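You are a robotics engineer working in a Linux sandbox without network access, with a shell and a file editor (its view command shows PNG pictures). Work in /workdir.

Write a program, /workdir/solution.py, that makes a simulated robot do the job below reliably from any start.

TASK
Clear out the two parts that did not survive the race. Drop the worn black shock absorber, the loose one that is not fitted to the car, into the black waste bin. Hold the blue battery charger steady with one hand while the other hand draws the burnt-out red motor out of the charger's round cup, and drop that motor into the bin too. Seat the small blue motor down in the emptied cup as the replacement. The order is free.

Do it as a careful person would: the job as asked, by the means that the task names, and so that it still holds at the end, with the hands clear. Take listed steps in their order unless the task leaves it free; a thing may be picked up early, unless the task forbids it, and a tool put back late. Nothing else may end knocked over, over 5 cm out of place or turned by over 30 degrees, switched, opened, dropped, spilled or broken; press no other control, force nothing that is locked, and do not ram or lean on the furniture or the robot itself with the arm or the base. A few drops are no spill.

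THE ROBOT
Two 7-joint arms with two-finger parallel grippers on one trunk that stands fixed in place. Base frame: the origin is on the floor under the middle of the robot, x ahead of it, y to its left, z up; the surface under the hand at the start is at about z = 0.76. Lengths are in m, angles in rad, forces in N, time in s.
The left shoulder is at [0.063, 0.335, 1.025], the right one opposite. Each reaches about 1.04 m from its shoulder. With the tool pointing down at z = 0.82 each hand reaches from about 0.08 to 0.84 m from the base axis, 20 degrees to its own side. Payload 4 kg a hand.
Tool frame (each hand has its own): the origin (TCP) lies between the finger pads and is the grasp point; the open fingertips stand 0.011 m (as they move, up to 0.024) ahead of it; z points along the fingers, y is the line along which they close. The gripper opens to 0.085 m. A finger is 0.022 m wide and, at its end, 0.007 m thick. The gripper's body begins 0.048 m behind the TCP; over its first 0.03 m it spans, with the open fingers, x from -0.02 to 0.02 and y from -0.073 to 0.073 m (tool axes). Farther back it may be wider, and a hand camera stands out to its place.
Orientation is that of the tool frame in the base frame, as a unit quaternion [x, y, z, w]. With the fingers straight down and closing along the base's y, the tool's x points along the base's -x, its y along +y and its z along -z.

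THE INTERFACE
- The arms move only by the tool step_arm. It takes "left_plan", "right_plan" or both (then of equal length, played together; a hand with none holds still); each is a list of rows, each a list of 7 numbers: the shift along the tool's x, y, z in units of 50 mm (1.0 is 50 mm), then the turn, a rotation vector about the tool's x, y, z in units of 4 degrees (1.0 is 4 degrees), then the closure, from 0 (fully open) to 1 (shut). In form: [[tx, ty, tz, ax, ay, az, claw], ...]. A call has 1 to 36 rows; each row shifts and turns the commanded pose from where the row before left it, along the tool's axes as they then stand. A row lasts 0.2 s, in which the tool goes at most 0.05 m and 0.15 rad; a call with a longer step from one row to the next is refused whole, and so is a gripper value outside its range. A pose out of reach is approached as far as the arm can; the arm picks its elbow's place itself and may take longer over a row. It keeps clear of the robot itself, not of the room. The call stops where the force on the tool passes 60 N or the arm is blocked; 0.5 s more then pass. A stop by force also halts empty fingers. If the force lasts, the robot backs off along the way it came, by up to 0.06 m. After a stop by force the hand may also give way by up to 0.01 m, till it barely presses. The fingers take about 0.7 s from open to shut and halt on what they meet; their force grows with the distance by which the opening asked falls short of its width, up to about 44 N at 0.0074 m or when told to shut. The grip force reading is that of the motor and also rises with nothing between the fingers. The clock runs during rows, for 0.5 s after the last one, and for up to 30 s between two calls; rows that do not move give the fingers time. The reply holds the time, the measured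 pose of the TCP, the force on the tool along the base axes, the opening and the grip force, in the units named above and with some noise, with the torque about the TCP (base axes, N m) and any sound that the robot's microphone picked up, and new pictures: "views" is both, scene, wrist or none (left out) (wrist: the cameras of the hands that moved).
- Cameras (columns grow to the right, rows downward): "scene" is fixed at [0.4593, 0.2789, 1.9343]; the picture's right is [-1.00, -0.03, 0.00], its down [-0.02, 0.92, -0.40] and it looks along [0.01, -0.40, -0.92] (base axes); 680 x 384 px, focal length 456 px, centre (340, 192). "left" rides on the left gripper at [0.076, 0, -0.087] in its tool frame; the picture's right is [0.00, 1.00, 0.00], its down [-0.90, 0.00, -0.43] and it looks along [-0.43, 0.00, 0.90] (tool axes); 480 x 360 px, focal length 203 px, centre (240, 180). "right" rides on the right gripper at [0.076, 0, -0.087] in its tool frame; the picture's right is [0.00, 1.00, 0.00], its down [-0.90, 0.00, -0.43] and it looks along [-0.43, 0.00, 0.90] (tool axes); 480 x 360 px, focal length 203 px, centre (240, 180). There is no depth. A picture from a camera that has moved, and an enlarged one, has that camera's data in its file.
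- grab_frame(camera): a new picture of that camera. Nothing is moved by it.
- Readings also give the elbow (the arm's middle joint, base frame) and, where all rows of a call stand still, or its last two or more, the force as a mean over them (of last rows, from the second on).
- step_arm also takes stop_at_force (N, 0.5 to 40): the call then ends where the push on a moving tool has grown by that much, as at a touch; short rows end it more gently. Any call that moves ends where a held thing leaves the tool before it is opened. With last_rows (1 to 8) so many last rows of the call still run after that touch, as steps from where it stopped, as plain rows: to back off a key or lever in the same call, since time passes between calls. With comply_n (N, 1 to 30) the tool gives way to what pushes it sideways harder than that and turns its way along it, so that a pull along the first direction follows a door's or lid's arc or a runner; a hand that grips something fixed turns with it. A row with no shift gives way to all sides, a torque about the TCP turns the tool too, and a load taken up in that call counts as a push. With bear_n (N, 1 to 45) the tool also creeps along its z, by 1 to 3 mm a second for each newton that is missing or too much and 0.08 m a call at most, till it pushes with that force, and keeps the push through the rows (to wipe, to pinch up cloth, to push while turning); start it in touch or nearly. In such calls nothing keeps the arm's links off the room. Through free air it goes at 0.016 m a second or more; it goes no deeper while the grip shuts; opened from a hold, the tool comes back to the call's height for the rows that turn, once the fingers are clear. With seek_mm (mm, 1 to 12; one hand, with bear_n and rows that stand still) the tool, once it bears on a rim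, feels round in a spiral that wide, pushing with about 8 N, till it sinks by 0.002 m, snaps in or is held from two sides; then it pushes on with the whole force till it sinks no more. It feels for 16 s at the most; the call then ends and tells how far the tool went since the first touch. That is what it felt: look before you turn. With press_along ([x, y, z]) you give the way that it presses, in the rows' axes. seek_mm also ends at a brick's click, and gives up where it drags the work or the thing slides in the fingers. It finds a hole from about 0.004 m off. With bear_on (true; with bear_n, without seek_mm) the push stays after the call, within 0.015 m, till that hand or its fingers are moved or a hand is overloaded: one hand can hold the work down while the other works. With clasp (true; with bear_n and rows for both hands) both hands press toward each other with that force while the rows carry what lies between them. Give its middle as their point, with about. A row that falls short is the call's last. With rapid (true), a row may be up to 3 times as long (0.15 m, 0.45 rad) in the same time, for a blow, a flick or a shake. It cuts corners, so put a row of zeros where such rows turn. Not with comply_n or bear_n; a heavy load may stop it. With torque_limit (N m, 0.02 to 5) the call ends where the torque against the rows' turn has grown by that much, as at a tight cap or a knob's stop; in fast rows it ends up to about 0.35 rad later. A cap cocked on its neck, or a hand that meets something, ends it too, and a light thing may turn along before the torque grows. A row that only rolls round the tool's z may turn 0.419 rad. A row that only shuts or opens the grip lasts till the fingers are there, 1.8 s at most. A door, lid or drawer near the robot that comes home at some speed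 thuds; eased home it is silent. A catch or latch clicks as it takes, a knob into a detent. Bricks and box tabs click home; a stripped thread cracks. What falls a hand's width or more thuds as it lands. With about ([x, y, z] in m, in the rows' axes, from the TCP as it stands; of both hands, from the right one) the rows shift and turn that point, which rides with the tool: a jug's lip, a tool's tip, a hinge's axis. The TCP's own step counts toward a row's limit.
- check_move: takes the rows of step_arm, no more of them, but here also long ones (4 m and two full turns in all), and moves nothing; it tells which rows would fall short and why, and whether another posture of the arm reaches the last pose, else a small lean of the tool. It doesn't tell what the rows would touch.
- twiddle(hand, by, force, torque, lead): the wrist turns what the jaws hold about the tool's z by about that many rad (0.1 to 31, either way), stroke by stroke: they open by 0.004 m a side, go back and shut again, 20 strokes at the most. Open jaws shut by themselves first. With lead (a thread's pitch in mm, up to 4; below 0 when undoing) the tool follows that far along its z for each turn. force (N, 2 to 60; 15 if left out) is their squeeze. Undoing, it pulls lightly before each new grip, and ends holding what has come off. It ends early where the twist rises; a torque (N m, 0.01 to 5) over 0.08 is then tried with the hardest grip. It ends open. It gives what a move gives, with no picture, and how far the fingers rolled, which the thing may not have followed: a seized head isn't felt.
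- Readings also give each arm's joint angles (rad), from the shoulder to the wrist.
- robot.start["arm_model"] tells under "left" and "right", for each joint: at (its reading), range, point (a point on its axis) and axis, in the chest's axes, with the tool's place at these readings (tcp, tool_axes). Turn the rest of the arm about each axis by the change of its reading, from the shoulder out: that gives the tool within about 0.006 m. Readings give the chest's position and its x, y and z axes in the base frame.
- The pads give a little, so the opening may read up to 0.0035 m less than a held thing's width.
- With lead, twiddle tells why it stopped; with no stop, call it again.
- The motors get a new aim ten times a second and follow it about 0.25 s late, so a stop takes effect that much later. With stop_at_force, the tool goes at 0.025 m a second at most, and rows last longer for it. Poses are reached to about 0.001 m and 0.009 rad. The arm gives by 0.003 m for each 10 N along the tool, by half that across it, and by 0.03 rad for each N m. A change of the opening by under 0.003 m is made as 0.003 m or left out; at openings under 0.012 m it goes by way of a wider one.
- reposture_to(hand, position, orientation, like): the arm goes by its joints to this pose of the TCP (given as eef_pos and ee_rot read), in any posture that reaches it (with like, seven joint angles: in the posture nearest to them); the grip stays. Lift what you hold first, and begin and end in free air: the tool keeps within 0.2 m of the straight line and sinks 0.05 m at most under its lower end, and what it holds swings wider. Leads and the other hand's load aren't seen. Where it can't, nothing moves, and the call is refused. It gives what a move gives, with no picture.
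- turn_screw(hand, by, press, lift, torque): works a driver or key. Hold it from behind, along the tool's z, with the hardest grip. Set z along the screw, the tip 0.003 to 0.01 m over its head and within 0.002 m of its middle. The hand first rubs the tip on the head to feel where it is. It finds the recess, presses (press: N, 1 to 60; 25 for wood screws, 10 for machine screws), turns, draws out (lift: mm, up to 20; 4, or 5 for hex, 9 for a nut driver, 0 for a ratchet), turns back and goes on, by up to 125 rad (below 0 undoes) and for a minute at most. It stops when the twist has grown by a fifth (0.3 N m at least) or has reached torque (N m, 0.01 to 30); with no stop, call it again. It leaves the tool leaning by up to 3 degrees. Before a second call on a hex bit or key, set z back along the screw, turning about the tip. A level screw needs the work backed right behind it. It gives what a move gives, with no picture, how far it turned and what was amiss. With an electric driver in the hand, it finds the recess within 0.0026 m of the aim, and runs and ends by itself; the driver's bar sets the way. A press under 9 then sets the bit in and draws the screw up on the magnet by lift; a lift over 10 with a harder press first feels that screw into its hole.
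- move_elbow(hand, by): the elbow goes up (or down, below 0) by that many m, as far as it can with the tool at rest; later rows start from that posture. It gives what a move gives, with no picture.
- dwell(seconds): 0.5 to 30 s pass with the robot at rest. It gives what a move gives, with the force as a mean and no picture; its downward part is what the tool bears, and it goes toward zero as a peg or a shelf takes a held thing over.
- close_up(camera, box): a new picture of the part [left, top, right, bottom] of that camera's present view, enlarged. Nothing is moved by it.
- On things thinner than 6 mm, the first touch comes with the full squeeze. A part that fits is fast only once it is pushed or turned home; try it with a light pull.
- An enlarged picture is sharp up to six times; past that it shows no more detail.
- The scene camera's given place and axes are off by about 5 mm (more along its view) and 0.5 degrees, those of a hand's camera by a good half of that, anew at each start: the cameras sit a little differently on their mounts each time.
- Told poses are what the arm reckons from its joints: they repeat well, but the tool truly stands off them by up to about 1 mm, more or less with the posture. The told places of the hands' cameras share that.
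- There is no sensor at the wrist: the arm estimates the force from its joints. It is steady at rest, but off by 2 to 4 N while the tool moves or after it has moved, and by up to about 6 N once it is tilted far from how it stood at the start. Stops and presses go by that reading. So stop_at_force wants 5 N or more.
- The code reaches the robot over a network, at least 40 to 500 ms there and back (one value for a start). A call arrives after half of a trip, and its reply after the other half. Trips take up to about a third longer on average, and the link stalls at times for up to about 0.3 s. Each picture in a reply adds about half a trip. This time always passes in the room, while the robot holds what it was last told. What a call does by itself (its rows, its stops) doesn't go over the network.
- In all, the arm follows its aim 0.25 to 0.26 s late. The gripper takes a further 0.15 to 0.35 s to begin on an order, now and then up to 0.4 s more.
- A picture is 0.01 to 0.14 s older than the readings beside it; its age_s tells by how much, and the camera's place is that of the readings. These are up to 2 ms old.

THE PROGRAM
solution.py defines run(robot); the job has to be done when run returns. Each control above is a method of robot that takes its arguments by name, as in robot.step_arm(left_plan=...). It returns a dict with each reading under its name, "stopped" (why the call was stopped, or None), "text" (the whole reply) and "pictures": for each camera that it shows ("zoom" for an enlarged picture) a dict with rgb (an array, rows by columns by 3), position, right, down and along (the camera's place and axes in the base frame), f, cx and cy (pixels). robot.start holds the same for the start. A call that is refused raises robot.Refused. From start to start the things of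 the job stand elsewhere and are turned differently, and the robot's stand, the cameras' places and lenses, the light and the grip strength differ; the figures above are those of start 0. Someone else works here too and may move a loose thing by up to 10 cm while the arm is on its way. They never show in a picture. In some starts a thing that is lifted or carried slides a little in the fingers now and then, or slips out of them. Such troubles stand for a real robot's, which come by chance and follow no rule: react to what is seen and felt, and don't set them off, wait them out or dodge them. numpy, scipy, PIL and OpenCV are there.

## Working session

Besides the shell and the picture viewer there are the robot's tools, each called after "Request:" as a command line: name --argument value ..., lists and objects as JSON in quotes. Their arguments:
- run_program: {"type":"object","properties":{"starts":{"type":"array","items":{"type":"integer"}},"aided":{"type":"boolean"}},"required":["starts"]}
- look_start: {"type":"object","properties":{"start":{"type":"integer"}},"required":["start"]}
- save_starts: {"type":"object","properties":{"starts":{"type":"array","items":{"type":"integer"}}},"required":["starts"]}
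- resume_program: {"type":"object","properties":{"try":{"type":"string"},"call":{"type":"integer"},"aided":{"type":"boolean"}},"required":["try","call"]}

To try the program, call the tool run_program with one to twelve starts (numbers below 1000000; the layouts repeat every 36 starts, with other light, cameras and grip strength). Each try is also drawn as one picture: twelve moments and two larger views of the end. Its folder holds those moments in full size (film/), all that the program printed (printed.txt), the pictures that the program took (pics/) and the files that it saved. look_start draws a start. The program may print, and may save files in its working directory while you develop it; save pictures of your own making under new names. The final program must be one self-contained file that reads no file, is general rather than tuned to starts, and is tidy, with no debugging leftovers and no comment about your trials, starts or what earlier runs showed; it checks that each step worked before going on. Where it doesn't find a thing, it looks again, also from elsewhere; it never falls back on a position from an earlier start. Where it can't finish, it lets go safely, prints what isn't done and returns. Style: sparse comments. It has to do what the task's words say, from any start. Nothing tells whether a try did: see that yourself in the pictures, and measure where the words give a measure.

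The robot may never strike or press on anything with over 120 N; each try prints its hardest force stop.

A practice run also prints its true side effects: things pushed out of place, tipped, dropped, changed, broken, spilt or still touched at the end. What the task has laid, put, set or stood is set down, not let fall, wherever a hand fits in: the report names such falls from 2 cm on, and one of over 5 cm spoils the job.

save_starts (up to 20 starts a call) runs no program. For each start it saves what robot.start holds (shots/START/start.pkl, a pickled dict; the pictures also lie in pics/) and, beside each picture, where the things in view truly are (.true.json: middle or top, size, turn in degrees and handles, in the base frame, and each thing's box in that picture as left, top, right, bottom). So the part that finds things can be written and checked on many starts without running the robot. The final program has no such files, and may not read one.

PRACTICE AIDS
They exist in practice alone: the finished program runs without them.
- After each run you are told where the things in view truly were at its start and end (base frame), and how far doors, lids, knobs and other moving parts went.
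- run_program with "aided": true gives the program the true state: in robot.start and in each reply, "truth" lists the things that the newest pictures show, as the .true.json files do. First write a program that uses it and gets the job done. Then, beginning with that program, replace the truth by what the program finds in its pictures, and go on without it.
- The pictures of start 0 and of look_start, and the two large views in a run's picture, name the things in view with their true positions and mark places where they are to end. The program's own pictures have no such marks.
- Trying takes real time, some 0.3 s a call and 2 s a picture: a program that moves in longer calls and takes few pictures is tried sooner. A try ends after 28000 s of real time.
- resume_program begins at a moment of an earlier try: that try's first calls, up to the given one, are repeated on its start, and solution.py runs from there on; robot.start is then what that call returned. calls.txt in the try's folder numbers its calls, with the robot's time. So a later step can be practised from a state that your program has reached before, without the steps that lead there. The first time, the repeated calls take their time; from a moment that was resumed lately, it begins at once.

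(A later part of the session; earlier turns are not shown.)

```bash
cd /workdir; ls; ls dev; wc -l dev/p*.py; cat dev/q18.py; cat dev/q17.py
```

```text
dev
pics
runs
shots
solution.py
start0
v
aided.py
allfake.sh
base0.py
brief.sh
build.sh
c1.py
clean.py
ed.py
exp.py
fake.py
geo.py
gr.py
harness.py
kin0.py
logs.py
mont.py
old
p1_model.py
p2_pilot.py
p3_vision.py
p3b_sight.py
p4_job.py
q1.py
q10.py
q11.py
q12.py
q13.py
q14.py
q15.py
q16.py
q17.py
q18.py
q2.py
q3.py
q4.py
q5.py
q6.py
q7.py
q8.py
q9.py
rl.py
t1.py
t2.py
vt.py
vt1.py
vt2.py
vt3.py
vt4.py
vt5.py
vt6.py
vt7.py
vt8.py
vt9.py
x1.py
  290 dev/p1_model.py
  225 dev/p2_pilot.py
  355 dev/p3_vision.py
  321 dev/p3b_sight.py
  648 dev/p4_job.py
 1839 total
import sys,re,glob,time; A=sys.argv[1:]; sys.argv=sys.argv[:1]
exec(open('/workdir/dev/rl.py').read().split("if __name__")[0])
off=np.array([(x,y,0) for x in(-.008,0,.008) for y in(-.008,0,.008)])
for run in sorted(sum((glob.glob('/workdir/runs/'+a) for a in A),[])):
    run=run.split('/')[-1]; L,pilot,sight=load(run); P=None; out=[]; sh=[]
    for l in L:
        for t in l['truth'] or []:
            if t['name']=='charger plug' and 'centre' in t and P is None: P=np.array(t['centre'])
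    b=L[-1]['known']['bench']; S=np.c_[placed(b,[(x,0.165) for x in (0.0,0.03,0.06,0.09)]),[0.78]*4]
    for i,l in enumerate(L):
        if l['zoom'] or l['held'][1]: continue
        _,v=at(L,pilot,sight,l['n'])
        px=v.project(P+UP*0.01+off)
        if sample(v.free,px).min()>0.9 and unit(v.eye-P)[2]>0.72 and any(t['name']=='charger plug' for t in l['truth'] or []) or (l['n']<=3 and sample(v.free,px).min()>0.9): out.append(np.median(sample(v.colour.max(2),px)))
        px=v.project(S)
        if sample(v.free,px).min()>0.9 and unit(v.eye-S[0])[2]>0.72: sh.append(np.sort(sample(v.colour.max(2),px))[1])
    print(run[-3:],'plug',np.round(np.percentile(out,[0,50,80,100]),2) if out else None,'shadow',np.round(np.percentile(sh,[0,20,50]),2) if sh else None)
import sys,re,glob,time; A=sys.argv[1:]; sys.argv=sys.argv[:1]
exec(open('/workdir/dev/rl.py').read().split("if __name__")[0])
for run in sorted(sum((glob.glob('/workdir/runs/'+a) for a in A),[])):
    run=run.split('/')[-1]; L,pilot,sight=load(run); P=None; out=[]; far=[]
    for l in L:
        for t in l['truth'] or []:
            if t['name']=='charger plug' and 'centre' in t and P is None: P=np.array(t['centre'])
    for i,l in enumerate(L):
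        nxt=L[i+1] if i+1<len(L) else l
        if l['zoom'] or l['held'][1] or not (l['n']<=3 or (l['cam']!='scene' and (nxt['zoom'] or 'blue' not in l['known']))): continue
        _,v=at(L,pilot,sight,l['n']); after=L[min(i+2,len(L)-1)]['known'] if nxt['zoom'] else l['known']
        sight.known=dict(after if l['n']>3 else L[3]['known']); sight.note_clutter(v)
        d=np.linalg.norm((sight.lumps-P)[:,:2],axis=1) if P is not None else np.ones(len(sight.lumps))
        out.append(f"{(d<0.05).sum()}+{(d>=0.05).sum()}"); far+=np.round(local(sight.known['bench'],sight.lumps[d>=0.05])*50).astype(int).tolist()
    print(run[-3:],' '.join(out),'far',[(2*a,2*b) for a,b in sorted(set(map(tuple,far)))])
```

```bash
cd /workdir; cat dev/p3b_sight.py
```

```text
class Sight:
    """Keeps track of where the things are."""

    SURE = {"bin": 0.45, "charger": 0.24, "red": 0.45, "blue": 0.45, "shock": 0.42}
    CELLS = np.dstack(np.meshgrid(np.arange(0.1, 1.15, 0.004), np.arange(-0.8, 0.8, 0.004), [0.0]))

    def __init__(self, pilot):
        self.pilot, self.known = pilot, {}
        self.lost = {"shock": None, "blue": None}  # things to be found, and where they last were
        self.glimpsed = set()  # things seen only in passing
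        self.white, self.mount = {}, {}
        self.dark = np.zeros((2, *self.CELLS.shape[:2]), bool)
        self.lumps, self.cords = np.empty((2, 0, 3))

    def solids(self, without=()):
        solids = [solid for name, pose in self.known.items() if name not in without for solid in SOLIDS[name](pose)]
        return solids + [post(lump, 0.02, 0.825) for lump in self.lumps]

    def cords_near(self, point, reach):
        return [post(cord, 0.003, cord[2] + 0.01) for cord in self.cords if np.linalg.norm(cord - point) < reach]

    def ground(self, point):
        if "charger" in self.known and within(DECK, local(self.known["charger"], point)):
            return DECK_Z
        xy = local(board_of(self.known["bench"]), point)
        return BOARD_Z if within(BOARD, xy) else PLATE_Z if within(PLATE, xy) else TABLE_Z

    def cup(self):
        return np.r_[placed(self.known["charger"], CUP), CUP_FLOOR_Z]

    def in_cup(self, name):
        if name not in self.known or "charger" not in self.known:
            return False
        off = self.known[name][0] - self.cup()
        return self.known[name][1][2, 2] > 0.98 and abs(off[2]) < 0.008 and np.hypot(*off[:2]) < 0.009

    def in_bin(self, point, margin):
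        return np.linalg.norm((point - self.known["bin"][0])[..., :2], axis=-1) < BIN_RADIUS - margin

    def board_edge(self):
        """If the shock absorber lies too close along the pit board for a finger: the way out from that edge,
        and the shift along it that gets it past the board's free corner."""
        (middle, rotation), board = self.known["shock"], board_of(self.known["bench"])
        xy = local(board, middle)
        off = np.abs(xy) - BOARD[1::2]
        k = np.argmax(off)
        out, sense = board[1][:, k] * np.sign(xy[k]), -1 if k else 1
        if middle[2] > BOARD_Z + 0.003 or off[k] > 0.026 or abs(out @ rotation[:, 2]) > 0.5:
            return None
        return out, board[1][:, 1 - k] * (sense * (BOARD[1::2][1 - k] + 0.037) - xy[1 - k])

    def note(self, name, pose):
        riders = [motor for motor in ("red", "blue") if name == "charger" and self.in_cup(motor)]
        self.known[name] = pose
        self.lost.pop(name, None)
        self.glimpsed.discard(name)
        for motor in riders:
            self.known[motor] = upright(*self.cup())

    def view(self, camera, picture, load=True):
        pilot = self.pilot
        bodies = [pilot.arms[h].body(pilot.joints(h), pilot.balls(h) if load else hand_balls(pilot.width(h))) for h in HANDS]
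        if camera in self.mount:
            picture = {**picture, "position": picture["position"] + pilot.pose(camera)[1] @ self.mount[camera]}
        view = View(picture, self.white.get(camera), np.vstack([body[0][0] for body in bodies]),
                    np.concatenate([body[1] for body in bodies]) * 1.1 + 0.001)
        self.white[camera] = view.white
        return view

    def look(self, camera):
        picture = self.pilot.call("grab_frame", camera=camera)["pictures"][camera]
        if camera in HANDS and camera not in self.mount:
            self.mount[camera] = mount_error(self.view(camera, picture), self.pilot.pose(camera), self.pilot.width(camera))
        view, bench = self.view(camera, picture), self.known.get("bench")
        if bench:
            self.known["bench"] = bench[0] + view.bench_error(bench), bench[1]
        return view

    def zoom(self, camera, view, name, pose, load=True):
        """An enlarged view of the thing."""
        pixels = np.clip(np.vstack([outline[2] for outline in view.outlines(name, pose)]), 0, view.size)
        share = np.clip(np.max((np.ptp(pixels, axis=0) * 1.1 + 30) / view.size), 0.25, 1)
        corner = np.clip((pixels.min(0) + pixels.max(0) - share * view.size) / 2, 0, (1 - share) * view.size)
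        frame = [int(v) for v in (*corner, *(corner + share * view.size))]
        return self.view(camera, self.pilot.call("close_up", camera=camera, box=frame)["pictures"]["zoom"], load)

    def orient(self):
        """Finds the bench, the bin and the charger, with the wrists turned anew for each further look."""
        pilot, views = self.pilot, []
        for roll in (0, 1.2, -2.4):
            for hand in HANDS if roll else ():
                pilot.glide(hand, [(pilot.aim[hand][0], pilot.aim[hand][1] @ turn(UP, roll))])
            views += [self.look(camera) for camera in ("scene", *HANDS)]
            (best, rough), (second, _) = overlay(views, "bench", TABLE_Z, 0.77, 0.01, np.radians(np.arange(0, 360, 5)), 2)
            yaws = yaw_of(rough) + np.radians(np.arange(-3, 4))
            self.known["bench"] = overlay(views, "bench", TABLE_Z, 0.77, 0.004, yaws, 1)[0][1]
            for name in ("bin", "charger"):
                score, pose = self.candidates(views, name)[0]
                if score > self.SURE[name]:
                    self.known[name] = pose
            if best > 1.1 * second and len(self.known) == 3:
                break
        if best <= 1.1 * second or "bin" not in self.known:
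            raise Trouble("the bench and the bin cannot be made out")
        for view in views:
            self.note_clutter(view)

    def may_lie(self, view, point):
        """Whether the view could show a loose thing here, rather than something of like colour on the bench."""
        xy, tall = local(self.known["bench"], point), [box(self.known["bench"], *part) for part in FIXTURES + CALIPER]
        line = point + UP * 0.01 + unit(view.eye - point) * np.arange(0.01, 0.25, 0.015)[:, None]
        return within(TABLE, xy, 0.02) and distance_to(tall, line).min() > -0.008

    def candidates(self, views, name):
        """Likenesses and poses of the thing in the pictures, the best first."""
        if name == "bin":
            return best_first(polish(views, name, pose, 0.02) for _, pose in overlay(views, name, TABLE_Z, 0.98, 0.01, np.zeros(1)))
        if name == "charger":
            poses = overlay(views, name, DECK_Z, DECK_Z, 0.005, np.radians(np.arange(0, 360, 10)), 4)
            return best_first(polish(views, name, pose, 0.008, 0.1) for _, pose in poses)
        found = []
        for view in views:
            for pixel in view.blobs(LOOKS[name][0][0], BOARD_Z):
                levels = [level for level in (TABLE_Z, BOARD_Z, DECK_Z) if self.may_lie(view, view.on_level(pixel, level + 0.01))]
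                poses = [(view.on_level(pixel, level + height) - r @ middle_of(name), r)
                         for level in levels for r, height in rests(name, level)
                         if abs(self.ground(view.on_level(pixel, level + height)) - level) < 0.007]
                poses = best_first((likeness([view], name, pose), pose) for pose in poses)
                if poses and poses[0][0] > -0.15:
                    poses = best_first(polish([view], name, pose, 0.003, 0.15, (1,)) for _, pose in poses[:12])
                    found.append(best_first(polish([view], name, pose, 0.002, 0.08) for _, pose in poses[:3])[0])
        return best_first(found)

    def settle(self, view, name, pose):
        """Fits the thing to the picture's edges, and then to the surface that it stands or lies on."""
        if name == "charger":
            base, rotation = view.fit(name, pose, [0.01, 0.01, 0.0015, 0, 0, 0.05])
            return np.r_[base[:2], DECK_Z], rotation
        free = view.fit(name, pose, [0.01, 0.01, 0.008, 0.15, 0.15, 0.15])
        middle, axis = free[0] + free[1] @ middle_of(name), free[1][:, 2]
        if axis[2] > 0.975:
            rotation, height, swing = np.eye(3), middle_of(name)[2], 0
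        elif abs(axis[2]) < (0.35 if name == "shock" else 0.2):
            rotation, height, swing = pointing(unit(axis * [1, 1, 0])), SHOCK_RADIUS if name == "shock" else MOTOR_RADIUS, 0.1
        else:
            return free
        length = np.outer((-0.018, 0, 0.018), rotation[:, 2])
        levels = np.array([max(map(self.ground, middle + length + offset)) for offset in 0.005 * heading(np.arange(8) * np.pi / 4)])
        misses = middle[2] + 0.002 - height - levels
        if np.abs(misses).min() > (0.006 + 0.02 * np.linalg.norm(view.eye - middle) if swing else 0.025):
            return free
        middle = view.on_level(view.project(middle), levels[np.argmin(np.abs(misses))] + height)
        return view.fit(name, (middle - rotation @ middle_of(name), rotation), [0.005, 0.005, 0, 0, 0, swing], reach=0.003)

    def in_sight(self, view, name):
        pose = self.known[name]
        middle = pose[0] + pose[1] @ middle_of(name) * [1, 1, 0] + UP * 0.02
        line = middle + (view.eye - middle) * np.linspace(0.1, 1, 15)[:, None]
        return view.likeness(name, pose)[1] > 0.75 and distance_to(self.solids((name,)), line).min() > 0.01

    def forget(self, name):
        if name in self.known and name not in ("bin", "charger"):
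            self.lost[name] = self.known.pop(name)[0]

    def detect(self, name, hand, view):
        """Looks for the thing in a hand's view, first where it was, and makes sure of it in an enlarged view."""
        def guesses():
            if name in self.known:
                yield self.near_known(view, name)
            yield from self.candidates([view], name)[:3]

        for score, pose in guesses():
            if score > 0.5 * self.SURE[name]:
                near = self.zoom(hand, view, name, pose)
                tries = [(0, pose)] + ([] if name == "charger" else self.candidates([near], name)[:1])
                fits = [(rough, self.settle(near, name, guess)) for rough, guess in tries]
                fits = [(likeness([near], name, fit), rough, fit) for rough, fit in fits]
                score, pose = max(max(fit[:2]) for fit in fits), best_first(fits)[0][2]
            if score > self.SURE[name]:
                self.note(name, pose)
                return True
        return False

    def near_known(self, view, name):
        return polish([view], name, self.known[name], 0.004, 0.05)

    def has_moved(self, name, hand):
        view = self.look(hand)
        score, pose = self.near_known(view, name)
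        return view.likeness(name, self.known[name])[1] > 0.4 and (
            score < 0.3 * self.SURE[name] or np.linalg.norm(pose[0] - self.known[name][0]) > 0.012)

    def review(self, view, but):
        """Takes note of what else the view shows: things that have moved, and clutter."""
        for name in [name for name in ("charger", "red", "blue", "shock") if name != but]:
            gone = name in self.known and self.in_sight(view, name) and self.near_known(view, name)[0] < 0.1
            if gone:
                self.forget(name)
            if gone or name in self.lost:
                score, pose = next(iter(self.candidates([view], name)), (0, None))
                if score > self.SURE[name]:
                    self.note(name, pose)
                    self.glimpsed.add(name)
        self.note_clutter(view)

    def note_clutter(self, view):
        """Maps dark things on the open bench: thick ones like the charger's plug, and thin ones like its cord."""
        bench, close = self.known["bench"], view.eye[2] < TABLE_Z + 0.48
        solids = [solid for name, pose in self.known.items() if name != "bench" for solid in SOLIDS[name](pose)]
        solids += [box(bench, *fixture[:4], max(fixture[4], 0.81)) for fixture in FIXTURES]
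        free = cv2.erode(view.free, np.ones((9, 9)), borderValue=0)
        free[int(0.62 * len(free)):] *= view.eye[2] > 1.6
        open_bench = within(TABLE, local(bench, self.CELLS), -0.02) & ~within(PLATE, local(board_of(bench), self.CELLS), 0.025)
        found = []
        for dark, level, size, usable in zip(self.dark, (0.795, 0.768), (7, 1), (True, close)):
            points = self.CELLS + UP * level
            pixels = view.project(points)
            now = sample(view.colour.max(2), pixels) < np.where(dark, 0.58, 0.48)
            news = usable & open_bench & (now != dark) & (sample(free, pixels) > 0.9) & (unit(view.eye - points)[..., 2] > 0.72)
            feet = view.eye + (points[news] - view.eye) * (view.eye[2] - TABLE_Z) / (view.eye[2] - level)
            lines = feet[:, None] + (view.eye - feet)[:, None] * np.linspace(0, 1, 20)[:, None] ** 2
            news[news] = distance_to(solids, lines).min(1) > 0.008
            dark[news] = now[news]
            spots = points[cv2.erode(np.uint8(dark), cv2.getStructuringElement(cv2.MORPH_ELLIPSE, (size, size))) > 0]
            spots = spots[np.unique(spots // 0.012, axis=0, return_index=True)[1]]
            found.append(spots[distance_to(solids, spots) > 0.015])
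        xy = local(board_of(bench), found[1])
        self.lumps, self.cords = found[0], found[1][within(BOARD, xy, -0.007) | ~within(BOARD, xy, 0.007)]

    def inspect(self, name, hand):
        """Looks at the thing from where the hand is, and searches for it if it is not to be seen from there."""
        view = self.look(hand)
        if self.detect(name, hand, view):
            self.review(view, name)
        else:
            self.search(name)

    def search(self, name):
        """Looks over the bench from above, place by place, till the thing is seen."""
        self.forget(name)
        bench = self.known["bench"]
        places = placed(bench, [(-0.05, -0.05), (0.0, 0.1), (-0.3, 0.0), (-0.55, 0.05), (-0.3, 0.33), (-0.55, 0.35),
                                (-0.18, -0.3), (-0.42, -0.25), (-0.62, -0.2), (-0.5, -0.5), (-0.15, -0.52)])
        hints, last = [], self.known[name][0] if name in self.known else self.lost.get(name)
        if last is not None:
            places = places[np.argsort(np.linalg.norm(places - last[:2], axis=1))]
            hints = [pose[0][:2] for score, pose in self.candidates([self.look("scene")], name)[:1] if score > 0.25]
            hints.append(last[:2])
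        for place in (*hints, *places):
            hand = self.look_down_on(np.r_[place, BOARD_Z + 0.02])
            if hand:
                view = self.look(hand)
                if self.detect(name, hand, view):
                    self.review(view, name)
                    return
                self.note_clutter(view)
        raise Missing(f"the {NAMES[name]} is nowhere to be seen")

    def need(self, *names):
        for name in names:
            if name not in self.known:
                self.search(name)

    def look_down_on(self, point):
        """Brings a free hand's camera over the point, and tells which; None if neither gets there."""
        pilot, solids, found = self.pilot, self.solids(), []
        azimuth, tilt, roll, distance = grid(np.radians(np.arange(0, 360, 30)), np.radians([0, 15, 30, 45, 60]),
                                             np.radians(np.arange(0, 360, 45)), [0.27, 0.35, 0.43])
        rotation = leaning(azimuth, tilt, roll)
        line = rotation @ unit(np.array([-0.2, 0, 1]))
        eye = point - line * distance[:, None]
        clear = distance_to(solids, point + (eye - point)[:, None] * np.linspace(0.3, 1, 8)[:, None]).min(1)
        merit = -5 * line[:, 2] - 5 * distance + 25 * np.minimum(clear, 0.04)
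        for hand in [h for h in HANDS if h != pilot.busy and not len(pilot.load[h])]:
            q, index = pilot.arms[hand].postures(eye - rotation @ CAMERA, rotation, (0.0,))
            if len(q):
                good = (pilot.arms[hand].slack(q) > 0.2) & (pilot.clearance(hand, q, solids) > 0.03) & (clear[index] > 0)
                score = merit[index] - 0.3 * np.linalg.norm(q - pilot.joints(hand), axis=1)
                found += [(score[k], hand, q[k]) for k in np.flatnonzero(good)]
        for _, hand, q in best_first(found)[:30:10]:
            try:
                if pilot.claw[hand] < 1:
                    pilot.grip(hand, 0)
                pilot.travel(hand, q, solids)
            except NoWay:
                continue
            return hand
        return None

    def follow_charger(self):
        """Follows the charger in the scene camera, if it has been moved."""
        view, was = self.look("scene"), self.known["charger"]
        here, _ = polish([view], "charger", was, 0.004, shares=(1,))
        score, pose = self.candidates([view], "charger")[0]
        if (view.likeness("charger", was)[1] > 0.4 and score > max(here + 0.15, 1.3 * self.SURE["charger"])
                and 0.02 < np.linalg.norm(pose[0] - was[0]) < 0.13):
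            self.note("charger", pose)

    def follow_bin(self, camera):
        """Makes sure of the bin, if the camera shows its rim; the scene camera is only good for large shifts."""
        rim = self.look(camera).rim_near(self.known["bin"][0])
        if rim is not None and (camera in HANDS or not self.in_bin(rim, BIN_RADIUS - 0.035)):
            self.note("bin", upright(*rim[:2], TABLE_Z))
        return rim is not None

    def in_hand(self, hand, name, grasp, view):
        """The held motor's pose in the tool frame, as the hand's camera sees it now."""
        p, r = self.pilot.pose(hand)
        pose = (p + r @ grasp[0], r @ grasp[1])
        near = self.zoom(hand, view, name, pose, load=False)
        fits = []
        for tilt in (None, -0.4, -0.2, 0.0, 0.2, 0.4):
            swing = turn(r[:, 1], tilt or 0.0)
            fit = near.fit(name, (p + swing @ (pose[0] - p), swing @ pose[1]),
                           [0.005, 0.001, 0.005, 0, 0 if tilt is None else 0.2, 0], r)
            support = near.likeness(name, fit)[0] + 0.2 * np.log(1 + len(near.edges(name, fit, 2)[0]))
            fits.append((support + 0.05 * (tilt is None), fit))
        fit = best_first(fits)[0][1]
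        return ((fit[0] - p) @ r, r.T @ fit[1]) if near.likeness(name, fit)[0] > 0.3 else grasp
```

```bash
cd /workdir; cat dev/p4_job.py | sed -n 1,330p
```

```text
STAND_OFF, LIFT, PUSH = 0.075, 0.06, 0.1


def tip_drop(rotation, width):
    """How far the lowest corner of the fingertips lies under the TCP."""
    return (-rotation[..., 2, 2] * tip_reach(width) + 0.011 * np.abs(rotation[..., 2, 0])
            + (width / 2 + 0.005) * np.abs(rotation[..., 2, 1]))


def closing_room(position, rotation, widest, narrowest, solids):
    """How near the fingertips come to the solids while they close."""
    width, x, side, y, back = grid(np.linspace(widest, narrowest, 4), [-0.011, 0, 0.011], [-1, 1], [0, 0.007], [0, 0.006])
    corners = np.c_[x, side * (width / 2 + y), tip_reach(width) - back]
    near = [solid for solid in solids if distance_to([solid], position[:1]).min(initial=1) < 0.15]
    return distance_to(near, position[:, None] + corners @ rotation.transpose(0, 2, 1)).min(1)


def camera_under(rotation):
    return rotation[:, 2, 0] < -0.1


def motor_grips(pose):
    """Tool poses that grip the can near its top, and the style of each: its tilt, roll and depth on the motor."""
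    base, axis = pose[0], pose[1][:, 2]
    side = unit(np.cross(UP, axis)) if axis[2] < 0.99 else np.array([0.0, 1, 0])
    styles = np.transpose(grid(np.radians(np.arange(0, 161, 5)), [0, np.pi], [0.013, 0.006]))
    azimuth, style = grid(np.radians(np.arange(-180, 180, 10)), np.arange(len(styles)))
    tilt, roll, depth = styles[style].T
    rotation = np.array([np.cross(side, axis), side, axis]).T @ leaning(azimuth, tilt, roll)
    position = base + axis * 0.0395 - rotation[:, :, 2] * (tip_reach(2 * MOTOR_RADIUS) - depth)[:, None]
    floor = base[2] - MOTOR_RADIUS * np.hypot(*axis[:2])
    keep = (rotation[:, 2, 2] < 0.1) & (position[:, 2] - tip_drop(rotation, 2 * MOTOR_RADIUS) > floor + 0.001)
    keep &= (depth > 0.01) | (tilt > 0.5)
    return position[keep], rotation[keep], style[keep], 100 * (depth[keep] - 0.013)


def shock_grips(pose, places):
    """Tool poses that grip the shock absorber across its body at these places along it, and the merit of each."""
    middle, axis = pose[0], pose[1][:, 2]
    skew, tilt, roll, along, over = grid(np.radians(np.arange(-55, 56, 5)), np.radians(np.arange(-65, 66, 5)),
                                         [0, np.pi], places, [0.0015, 0.0055])
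    rotation = leaning(np.arctan2(axis[1], axis[0]) + skew, tilt, roll)
    position = middle + axis * along[:, None] - rotation[:, :, 2] * (tip_reach(2 * SHOCK_RADIUS) - 0.005)
    position[:, 2] = middle[2] - SHOCK_RADIUS + over + tip_drop(rotation, 2 * SHOCK_RADIUS)
    return position, rotation, -3 * skew ** 2 - 0.8 * np.abs(tilt) - 400 * over - 0.3 * camera_under(rotation)


def end_grips(name, pose, solids):
    """Tool poses that grip a lying thing by its two ends, and the merit of each."""
    axis, tip = pose[1][:, 2], tip_reach(0.06)
    middle = pose[0] + axis * (0 if name == "shock" else MOTOR_SHAFT / 2)
    tilt, roll, aside, depth = grid(np.radians(np.arange(-70, 71, 5)), [0, np.pi], [-0.007, -0.004, 0, 0.004, 0.007],
                                    [0.0025, 0.004, 0.008])
    rotation = leaning(np.arctan2(axis[1], axis[0]) + np.pi / 2 + 0 * tilt, tilt, roll)
    position = middle - rotation[:, :, 0] * aside[:, None] - rotation[:, :, 2] * (tip - depth)[:, None]
    margin = np.min([closing_room(position, rotation, OPEN, 0.06, solids), depth, 0.011 - np.abs(aside)], axis=0)
    return position, rotation, 500 * margin - 4 - np.abs(tilt) - 0.3 * camera_under(rotation)


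class Reach:
    """One way for a hand to come to a pose along its fingers."""

    def __init__(self, hand, index, position, rotation, width, trail, merit):
        self.hand, self.index, self.position, self.rotation = hand, index, position, rotation
        self.width, self.trail, self.merit = width, trail, merit
        self.ready = position - rotation[:, 2] * STAND_OFF


class Handler:
    """Takes, carries and sets down things, one at a time."""

    def __init__(self, robot):
        self.pilot = Pilot(robot)
        self.sight = Sight(self.pilot)
        self.hand = self.held = self.grasp = self.rest = None
        self.failed = []

    def reaches(self, hand, position, rotation, width, merit, solids, onward=UP * LIFT, most=40):
        """The best ways to these poses and onward from them, with the postures from the stand-off point on."""
        pilot, arm = self.pilot, self.pilot.arms[hand]
        balls = hand_balls(width)
        centres = position[:, None] + balls[:, :3] @ rotation.transpose(0, 2, 1)
        fits = np.flatnonzero((distance_to(solids, centres) - balls[:, 3] - balls[:, 4]).min(1) > 0)
        q, index = arm.postures(position[fits], rotation[fits], (-1.0, -0.5, 0.0, 0.5, 1.0))
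        good = arm.slack(q) > 0.12
        q, index = q[good], fits[index[good]]
        if not len(q):
            return []
        wide = balls[balls[:, 3] > 0.01]
        room = pilot.clearance(hand, q, solids, wide)
        score = (merit[index] + 40 * np.minimum(room, 0.03) + 2 * np.minimum(arm.slack(q), 0.45)
                 - 0.12 * np.linalg.norm(q - pilot.joints(hand), axis=1) - 0.1 * q[:, 2] ** 2)
        for reach in [reach for reach in self.failed if reach.hand == hand]:
            score -= 2 * ((np.linalg.norm(position[index] - reach.position, axis=1) < 0.02)
                          & ((rotation[index] * reach.rotation).sum((1, 2)) > 2.85))
        best = [k for k in np.argsort(-score) if room[k] > 0][:12 * most]
        if not best:
            return []
        q, index, score = q[best], index[best], score[best]
        p, r, shares = position[index], rotation[index], np.linspace(0.2, 1, 5)
        back, good = arm.follow(q, *between(p, r, p - r[:, :, 2] * STAND_OFF, r, shares))
        good &= (pilot.clearance(hand, back, solids, balls).min(1) > 0) & (arm.slack(back).min(1) > 0.08)
        on, free = arm.follow(q, *between(p, r, p + onward, r, shares))
        good &= free & (pilot.clearance(hand, on, solids, wide).min(1) > 0) & (arm.slack(on).min(1) > 0.05)
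        trail = np.concatenate([back[:, ::-1], q[:, None], on], 1)
        picks = np.flatnonzero(good)
        picks = picks[np.sort(np.unique(index[picks], return_index=True)[1])][:most]
        return [Reach(hand, index[k], p[k], r[k], width, trail[k], score[k]) for k in picks]

    def is_at(self, reach):
        p, r = self.pilot.aim[reach.hand]
        return np.linalg.norm(p - reach.ready) < 0.04 and (r * reach.rotation).sum() > 2.85

    def come_to(self, reach):
        pilot, hand = self.pilot, reach.hand
        if abs(pilot.width(hand) - reach.width) > 0.003:
            pilot.grip(hand, reach.width)
        if not self.is_at(reach) or np.abs(pilot.joints(hand) - reach.trail[0]).max() > 0.15:
            pilot.travel(hand, reach.trail[0], self.sight.solids(), reach.trail[1:])
        pilot.glide(hand, [(reach.ready, reach.rotation)])

    def close_in(self, name, plan):
        """Goes to the stand-off point of the best reach, looks from there and plans anew until the plan holds."""
        looker = None
        for _ in range(8):
            self.sight.need(name)
            reaches = looker and plan((looker,)) or plan(HANDS)
            if not reaches and name in self.sight.glimpsed:
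                self.sight.search(name)
                continue
            if not reaches:
                raise NoWay(f"no hand can get at the {NAMES[name]}")
            reach = max(reaches, key=lambda r: r.merit + 0.5 * self.is_at(r))
            holds = reach.hand == looker and self.is_at(reach)
            try:
                self.come_to(reach)
            except NoWay:
                self.failed.append(reach)
                looker = None
                continue
            if holds:
                return reach
            looker = reach.hand
            self.sight.inspect(name, looker)
        raise Trouble(f"the hand does not get to the {NAMES[name]}")

    def pinch(self, name, reach, thinnest, thickest):
        """Goes in, watching that the thing stays where it is, and grips; or else backs out."""
        pilot, hand = self.pilot, reach.hand
        for way_left in (0.04, 0.0):
            goal = reach.position - reach.rotation[:, 2] * way_left
            if self.sight.has_moved(name, hand):
                pilot.glide(hand, [(reach.ready, reach.rotation)])
                self.sight.inspect(name, hand)
                raise Upset(f"the {NAMES[name]} was moved")
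            pilot.glide(hand, [(goal, reach.rotation)], 0.02, stop_at_force=9)
            if np.linalg.norm(pilot.pose(hand)[0] - goal) > 0.005:
                break
        else:
            if thinnest < pilot.grip(hand, 0) < thickest:
                return
        self.failed.append(reach)
        self.back_out(reach)
        raise Trouble(f"the grip missed the {NAMES[name]}")

    def back_out(self, reach, rise=0.0):
        pilot, hand = self.pilot, reach.hand
        pilot.grip(hand, reach.width)
        if rise:
            pilot.shift(hand, UP * rise)
        p, r = pilot.aim[hand]
        for _ in range(2):
            if not pilot.glide(hand, [(p - r[:, 2] * STAND_OFF, r)], 0.02):
                break

    def take(self, name, reach):
        pilot, hand = self.pilot, reach.hand
        by_ends = abs(reach.rotation[:, 1] @ self.sight.known[name][1][:, 2]) > 0.9
        self.pinch(name, reach, *((0.035, 0.07) if by_ends else (0.009, 0.025) if name == "shock" else (0.031, 0.039)))
        (p, r), (base, turned) = pilot.aim[hand], self.sight.known.pop(name)
        base, turned = (base - p) @ r, r.T @ turned
        if not by_ends:
            # The fingers draw the thing to their middle and square to them.
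            base[1], turned = 0, Rotation.align_vectors([turned[:, 2] * [1, 0, 1]], [turned[:, 2]])[0].as_matrix() @ turned
        self.hand, self.held, self.rest = hand, name, r @ turned
        self.set_grasp((base, turned))
        self.failed.append(reach)
        self.check_hold(pilot.shift(hand, UP * LIFT, 0.012))
        self.failed.pop()

    def opening(self):
        return min(max(self.pilot.width(self.hand) + 0.016, 0.04), OPEN)

    def set_grasp(self, grasp):
        """Notes the held thing's pose in the tool frame."""
        along, radius = ((-0.024, 0, 0.024), 0.01) if self.held == "shock" else ((0.012, 0.035), 0.021)
        self.grasp = grasp
        self.pilot.load[self.hand] = np.array([[*(grasp[0] + grasp[1][:, 2] * s), radius, 0.002] for s in along])

    def let_go(self):
        self.pilot.load[self.hand] = np.empty((0, 5))
        self.hand = self.held = None

    def check_hold(self, stopped=None):
        pilot, hand, name = self.pilot, self.hand, self.held
        if stopped:
            pilot.stay(hand, 4)
        if pilot.width(hand) < 0.0015:
            self.let_go()
            self.sight.lost[name] = pilot.pose(hand)[0]
            pilot.call("dwell", seconds=2)
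            raise Upset(f"the {NAMES[name]} slipped out of the fingers")
        if stopped:
            raise Trouble(f"the {hand} arm was stopped: {stopped}")

    def fall_risk(self, points):
        """Cost per metre of carrying the thing here: a fall is worse from high up, on other things or near an edge."""
        sight = self.sight
        spots = np.concatenate([points[..., :2], 0 * points[..., :1] + 0.79], -1)
        crowded = ramp(distance_to([solid for solid in sight.solids(("bin",)) if solid[7] > 0.78], spots), 0.09, 0.02)
        crowded = np.maximum(crowded, ~within(TABLE, local(sight.known["bench"], points), -0.1))
        crowded = crowded + 3 * ramp(distance_to([post(lump, 0.0, 0.8) for lump in sight.lumps], spots), 0.12, 0.05)
        risk = 0.5 + (points[..., 2] - TABLE_Z) * (6 + 30 * crowded)
        if self.held == "blue":
            return risk + 50 * (sight.in_bin(points, -0.03) & (points[..., 2] > BIN_TOP))
        return np.where(sight.in_bin(points, 0.025), 0.5, risk)

    def carry(self, position, rotation, merit):
        """Carries the held thing to one of the tool poses, low and over open bench where it can. Returns which."""
        pilot, hand, solids = self.pilot, self.hand, self.sight.solids()
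        arm, random = pilot.arms[hand], pilot.random
        q, index = arm.postures(position, rotation, (-1.0, -0.5, 0.0, 0.5, 1.0))
        room = pilot.clearance(hand, q, solids) if len(q) else np.empty(0)
        good = (room > 0) & (arm.slack(q) > 0.12)
        if not good.any():
            raise NoWay(f"the {hand} hand cannot bring the {NAMES[self.held]} there")
        score = (merit[index] + 30 * np.minimum(room, 0.03) + 2 * np.minimum(arm.slack(q), 0.4))[good]
        q, index = q[good], index[good]
        p0, r0 = pilot.aim[hand]
        twist = Rotation.from_matrix(r0.T @ rotation[index]).as_rotvec()
        odds = np.exp(2 * (score - 0.5 * np.linalg.norm(twist, axis=1)))
        count = 500
        pick = random.choice(len(q), count, p=odds / odds.sum())
        p3, r3 = position[index[pick]], rotation[index[pick]]
        spread = 0.3 * np.linalg.norm((p3 - p0)[:, :2], axis=1, keepdims=True)
        p1 = p0 + (p3 - p0) * random.uniform(0, 0.9, (count, 1))
        p1[:, :2] += random.normal(size=(count, 2)) * spread * random.uniform(0, 1, (count, 1))
        p1[:, 2] = p0[2] + random.exponential(0.03, count)
        p2 = p1.copy()
        p2[:, 2] = np.maximum(p1[:, 2], p3[:, 2])
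        shares = np.sort(random.uniform(0, 1, (count, 2)))
        r1, r2 = (r0 @ Rotation.from_rotvec(twist[pick] * shares[:, k, None]).as_matrix() for k in (0, 1))
        stations = [(np.tile(p0, (count, 1)), np.tile(r0, (count, 1, 1))), (p1, r1), (p2, r2), (p3, r3)]
        legs = [between(*a, *b, np.arange(1, 15) / 14) for a, b in itertools.pairwise(stations)]
        path, turned = (np.concatenate(part, 1) for part in zip(*legs))
        trail, good = arm.follow(np.tile(pilot.joints(hand), (count, 1)), path, turned)
        room = pilot.clearance(hand, trail, solids)
        travelled = np.linalg.norm(path - p0, axis=2)
        good &= (room > np.minimum(pilot.clearance(hand, pilot.joints(hand), solids) - 0.002 + 0.2 * travelled, 0)).all(1)
        good &= arm.slack(trail[:, 3:]).min(1) > 0.06
        steps = np.linalg.norm(np.diff(path, axis=1), axis=2)
        worth = (merit[index[pick]] + 2 * np.minimum(arm.slack(trail[:, -1]), 0.4) + 20 * np.minimum(room[:, -1], 0.03)
                 + 40 * np.minimum(room + 0.3 * np.maximum(0, 0.1 - travelled), 0.025).min(1)
                 - (steps * self.fall_risk(path[:, 1:])).sum(1) - 0.2 * np.linalg.norm(twist[pick], axis=1))
        if good.any():
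            k = np.flatnonzero(good)[np.argmax(worth[good])]
            pilot.make_way(other(hand), trail[k], solids)
            self.check_hold()
            self.check_hold(pilot.glide(hand, [(p[k], r[k]) for p, r in stations[1:]], 0.035))
            return index[pick[k]]
        k = np.argmax(score - 0.2 * np.linalg.norm(q - pilot.joints(hand), axis=1))
        try:
            pilot.travel(hand, q[k], solids)
        except Trouble:
            pilot.stay(hand, 4)
            raise
        finally:
            self.check_hold()
        return index[k]

    def hover(self, position, rotation, merit):
        """Carries the held thing to just over one of these poses of its own. Returns the hand's way down to it."""
        turned = rotation @ self.grasp[1].T
        ways = self.reaches(self.hand, position - turned @ self.grasp[0], turned, self.opening(), merit,
                            self.sight.solids(), most=72)
        if not ways:
            raise NoWay(f"the {self.hand} hand cannot set the {NAMES[self.held]} down there")
        return ways[self.carry(*(np.array(part) for part in zip(*((w.position + UP * LIFT, w.rotation, w.merit) for w in ways))))]

    def release(self, way):
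        """Opens the fingers round the thing where it stands, and backs out."""
        (p, r), name = self.pilot.pose(self.hand), self.held
        self.sight.note(name, (p + r @ self.grasp[0], r @ self.grasp[1]))
        self.let_go()
        self.back_out(way)

    def put_down(self):
        """Sets the held thing on open bench that both hands reach: upright if it can, or else pointing at the robot."""
        sight, pilot = self.sight, self.pilot
        spots = np.transpose(grid(np.arange(0.3, 0.85, 0.03), np.arange(-0.45, 0.46, 0.03), [0.79]))
        levels = np.array([[sight.ground(spot + off) for off in 0.05 * heading(np.arange(8) * np.pi / 4)] for spot in spots])
        room = distance_to([solid for solid in sight.solids() if solid[7] > 0.775] + sight.cords_near(spots[0], 2), spots)
        good = (np.ptp(levels, axis=1) == 0) & (room > 0.05) & within(TABLE, local(sight.known["bench"], spots), -0.1)
        worth = (15 * np.minimum(room, 0.12) - 4 * np.linalg.norm(spots[:, :2] - [0.55, 0], axis=1)
                 - 2 * np.linalg.norm(spots - pilot.aim[self.hand][0], axis=1))
        best = [k for k in np.argsort(-worth) if good[k]][:60:2]
        rests = [(np.eye(3), 0.0, 2.0)] if self.held != "shock" else []
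        if self.rest[2, 2] < 0.3:
            rests.append((self.rest, SHOCK_RADIUS if self.held == "shock" else MOTOR_RADIUS, 0.0))
        spot, yaw, rest = grid(np.array(best, int), np.radians(np.arange(0, 360, 15)), np.arange(len(rests)))
        rotation, height, bonus = (np.array(part)[rest] for part in zip(*rests))
        rotation = turn(UP, yaw) @ rotation
        way = self.hover(np.c_[spots[spot, :2], levels[spot, 0] + height], rotation, worth[spot] + bonus - rotation[:, 0, 2])
        pilot.shift(self.hand, -UP * (LIFT + 0.006), 0.015, stop_at_force=6)
        self.check_hold()
        self.release(way)


class Job(Handler):
    """The task's three steps."""

    def drop_poses(self):
        azimuth, tilt, roll, inward = grid(np.radians(np.arange(-180, 180, 15)), np.radians(np.arange(0, 91, 15)),
                                           [0, np.pi], [0, 0.025, 0.05])
        position = np.r_[self.sight.known["bin"][0][:2], BIN_TOP + 0.07] - heading(azimuth) * inward[:, None]
        return position, leaning(azimuth, tilt, roll), -25 * inward - 3 * np.maximum(tilt - 0.15, 0)

    def bin_merit(self, hand):
```

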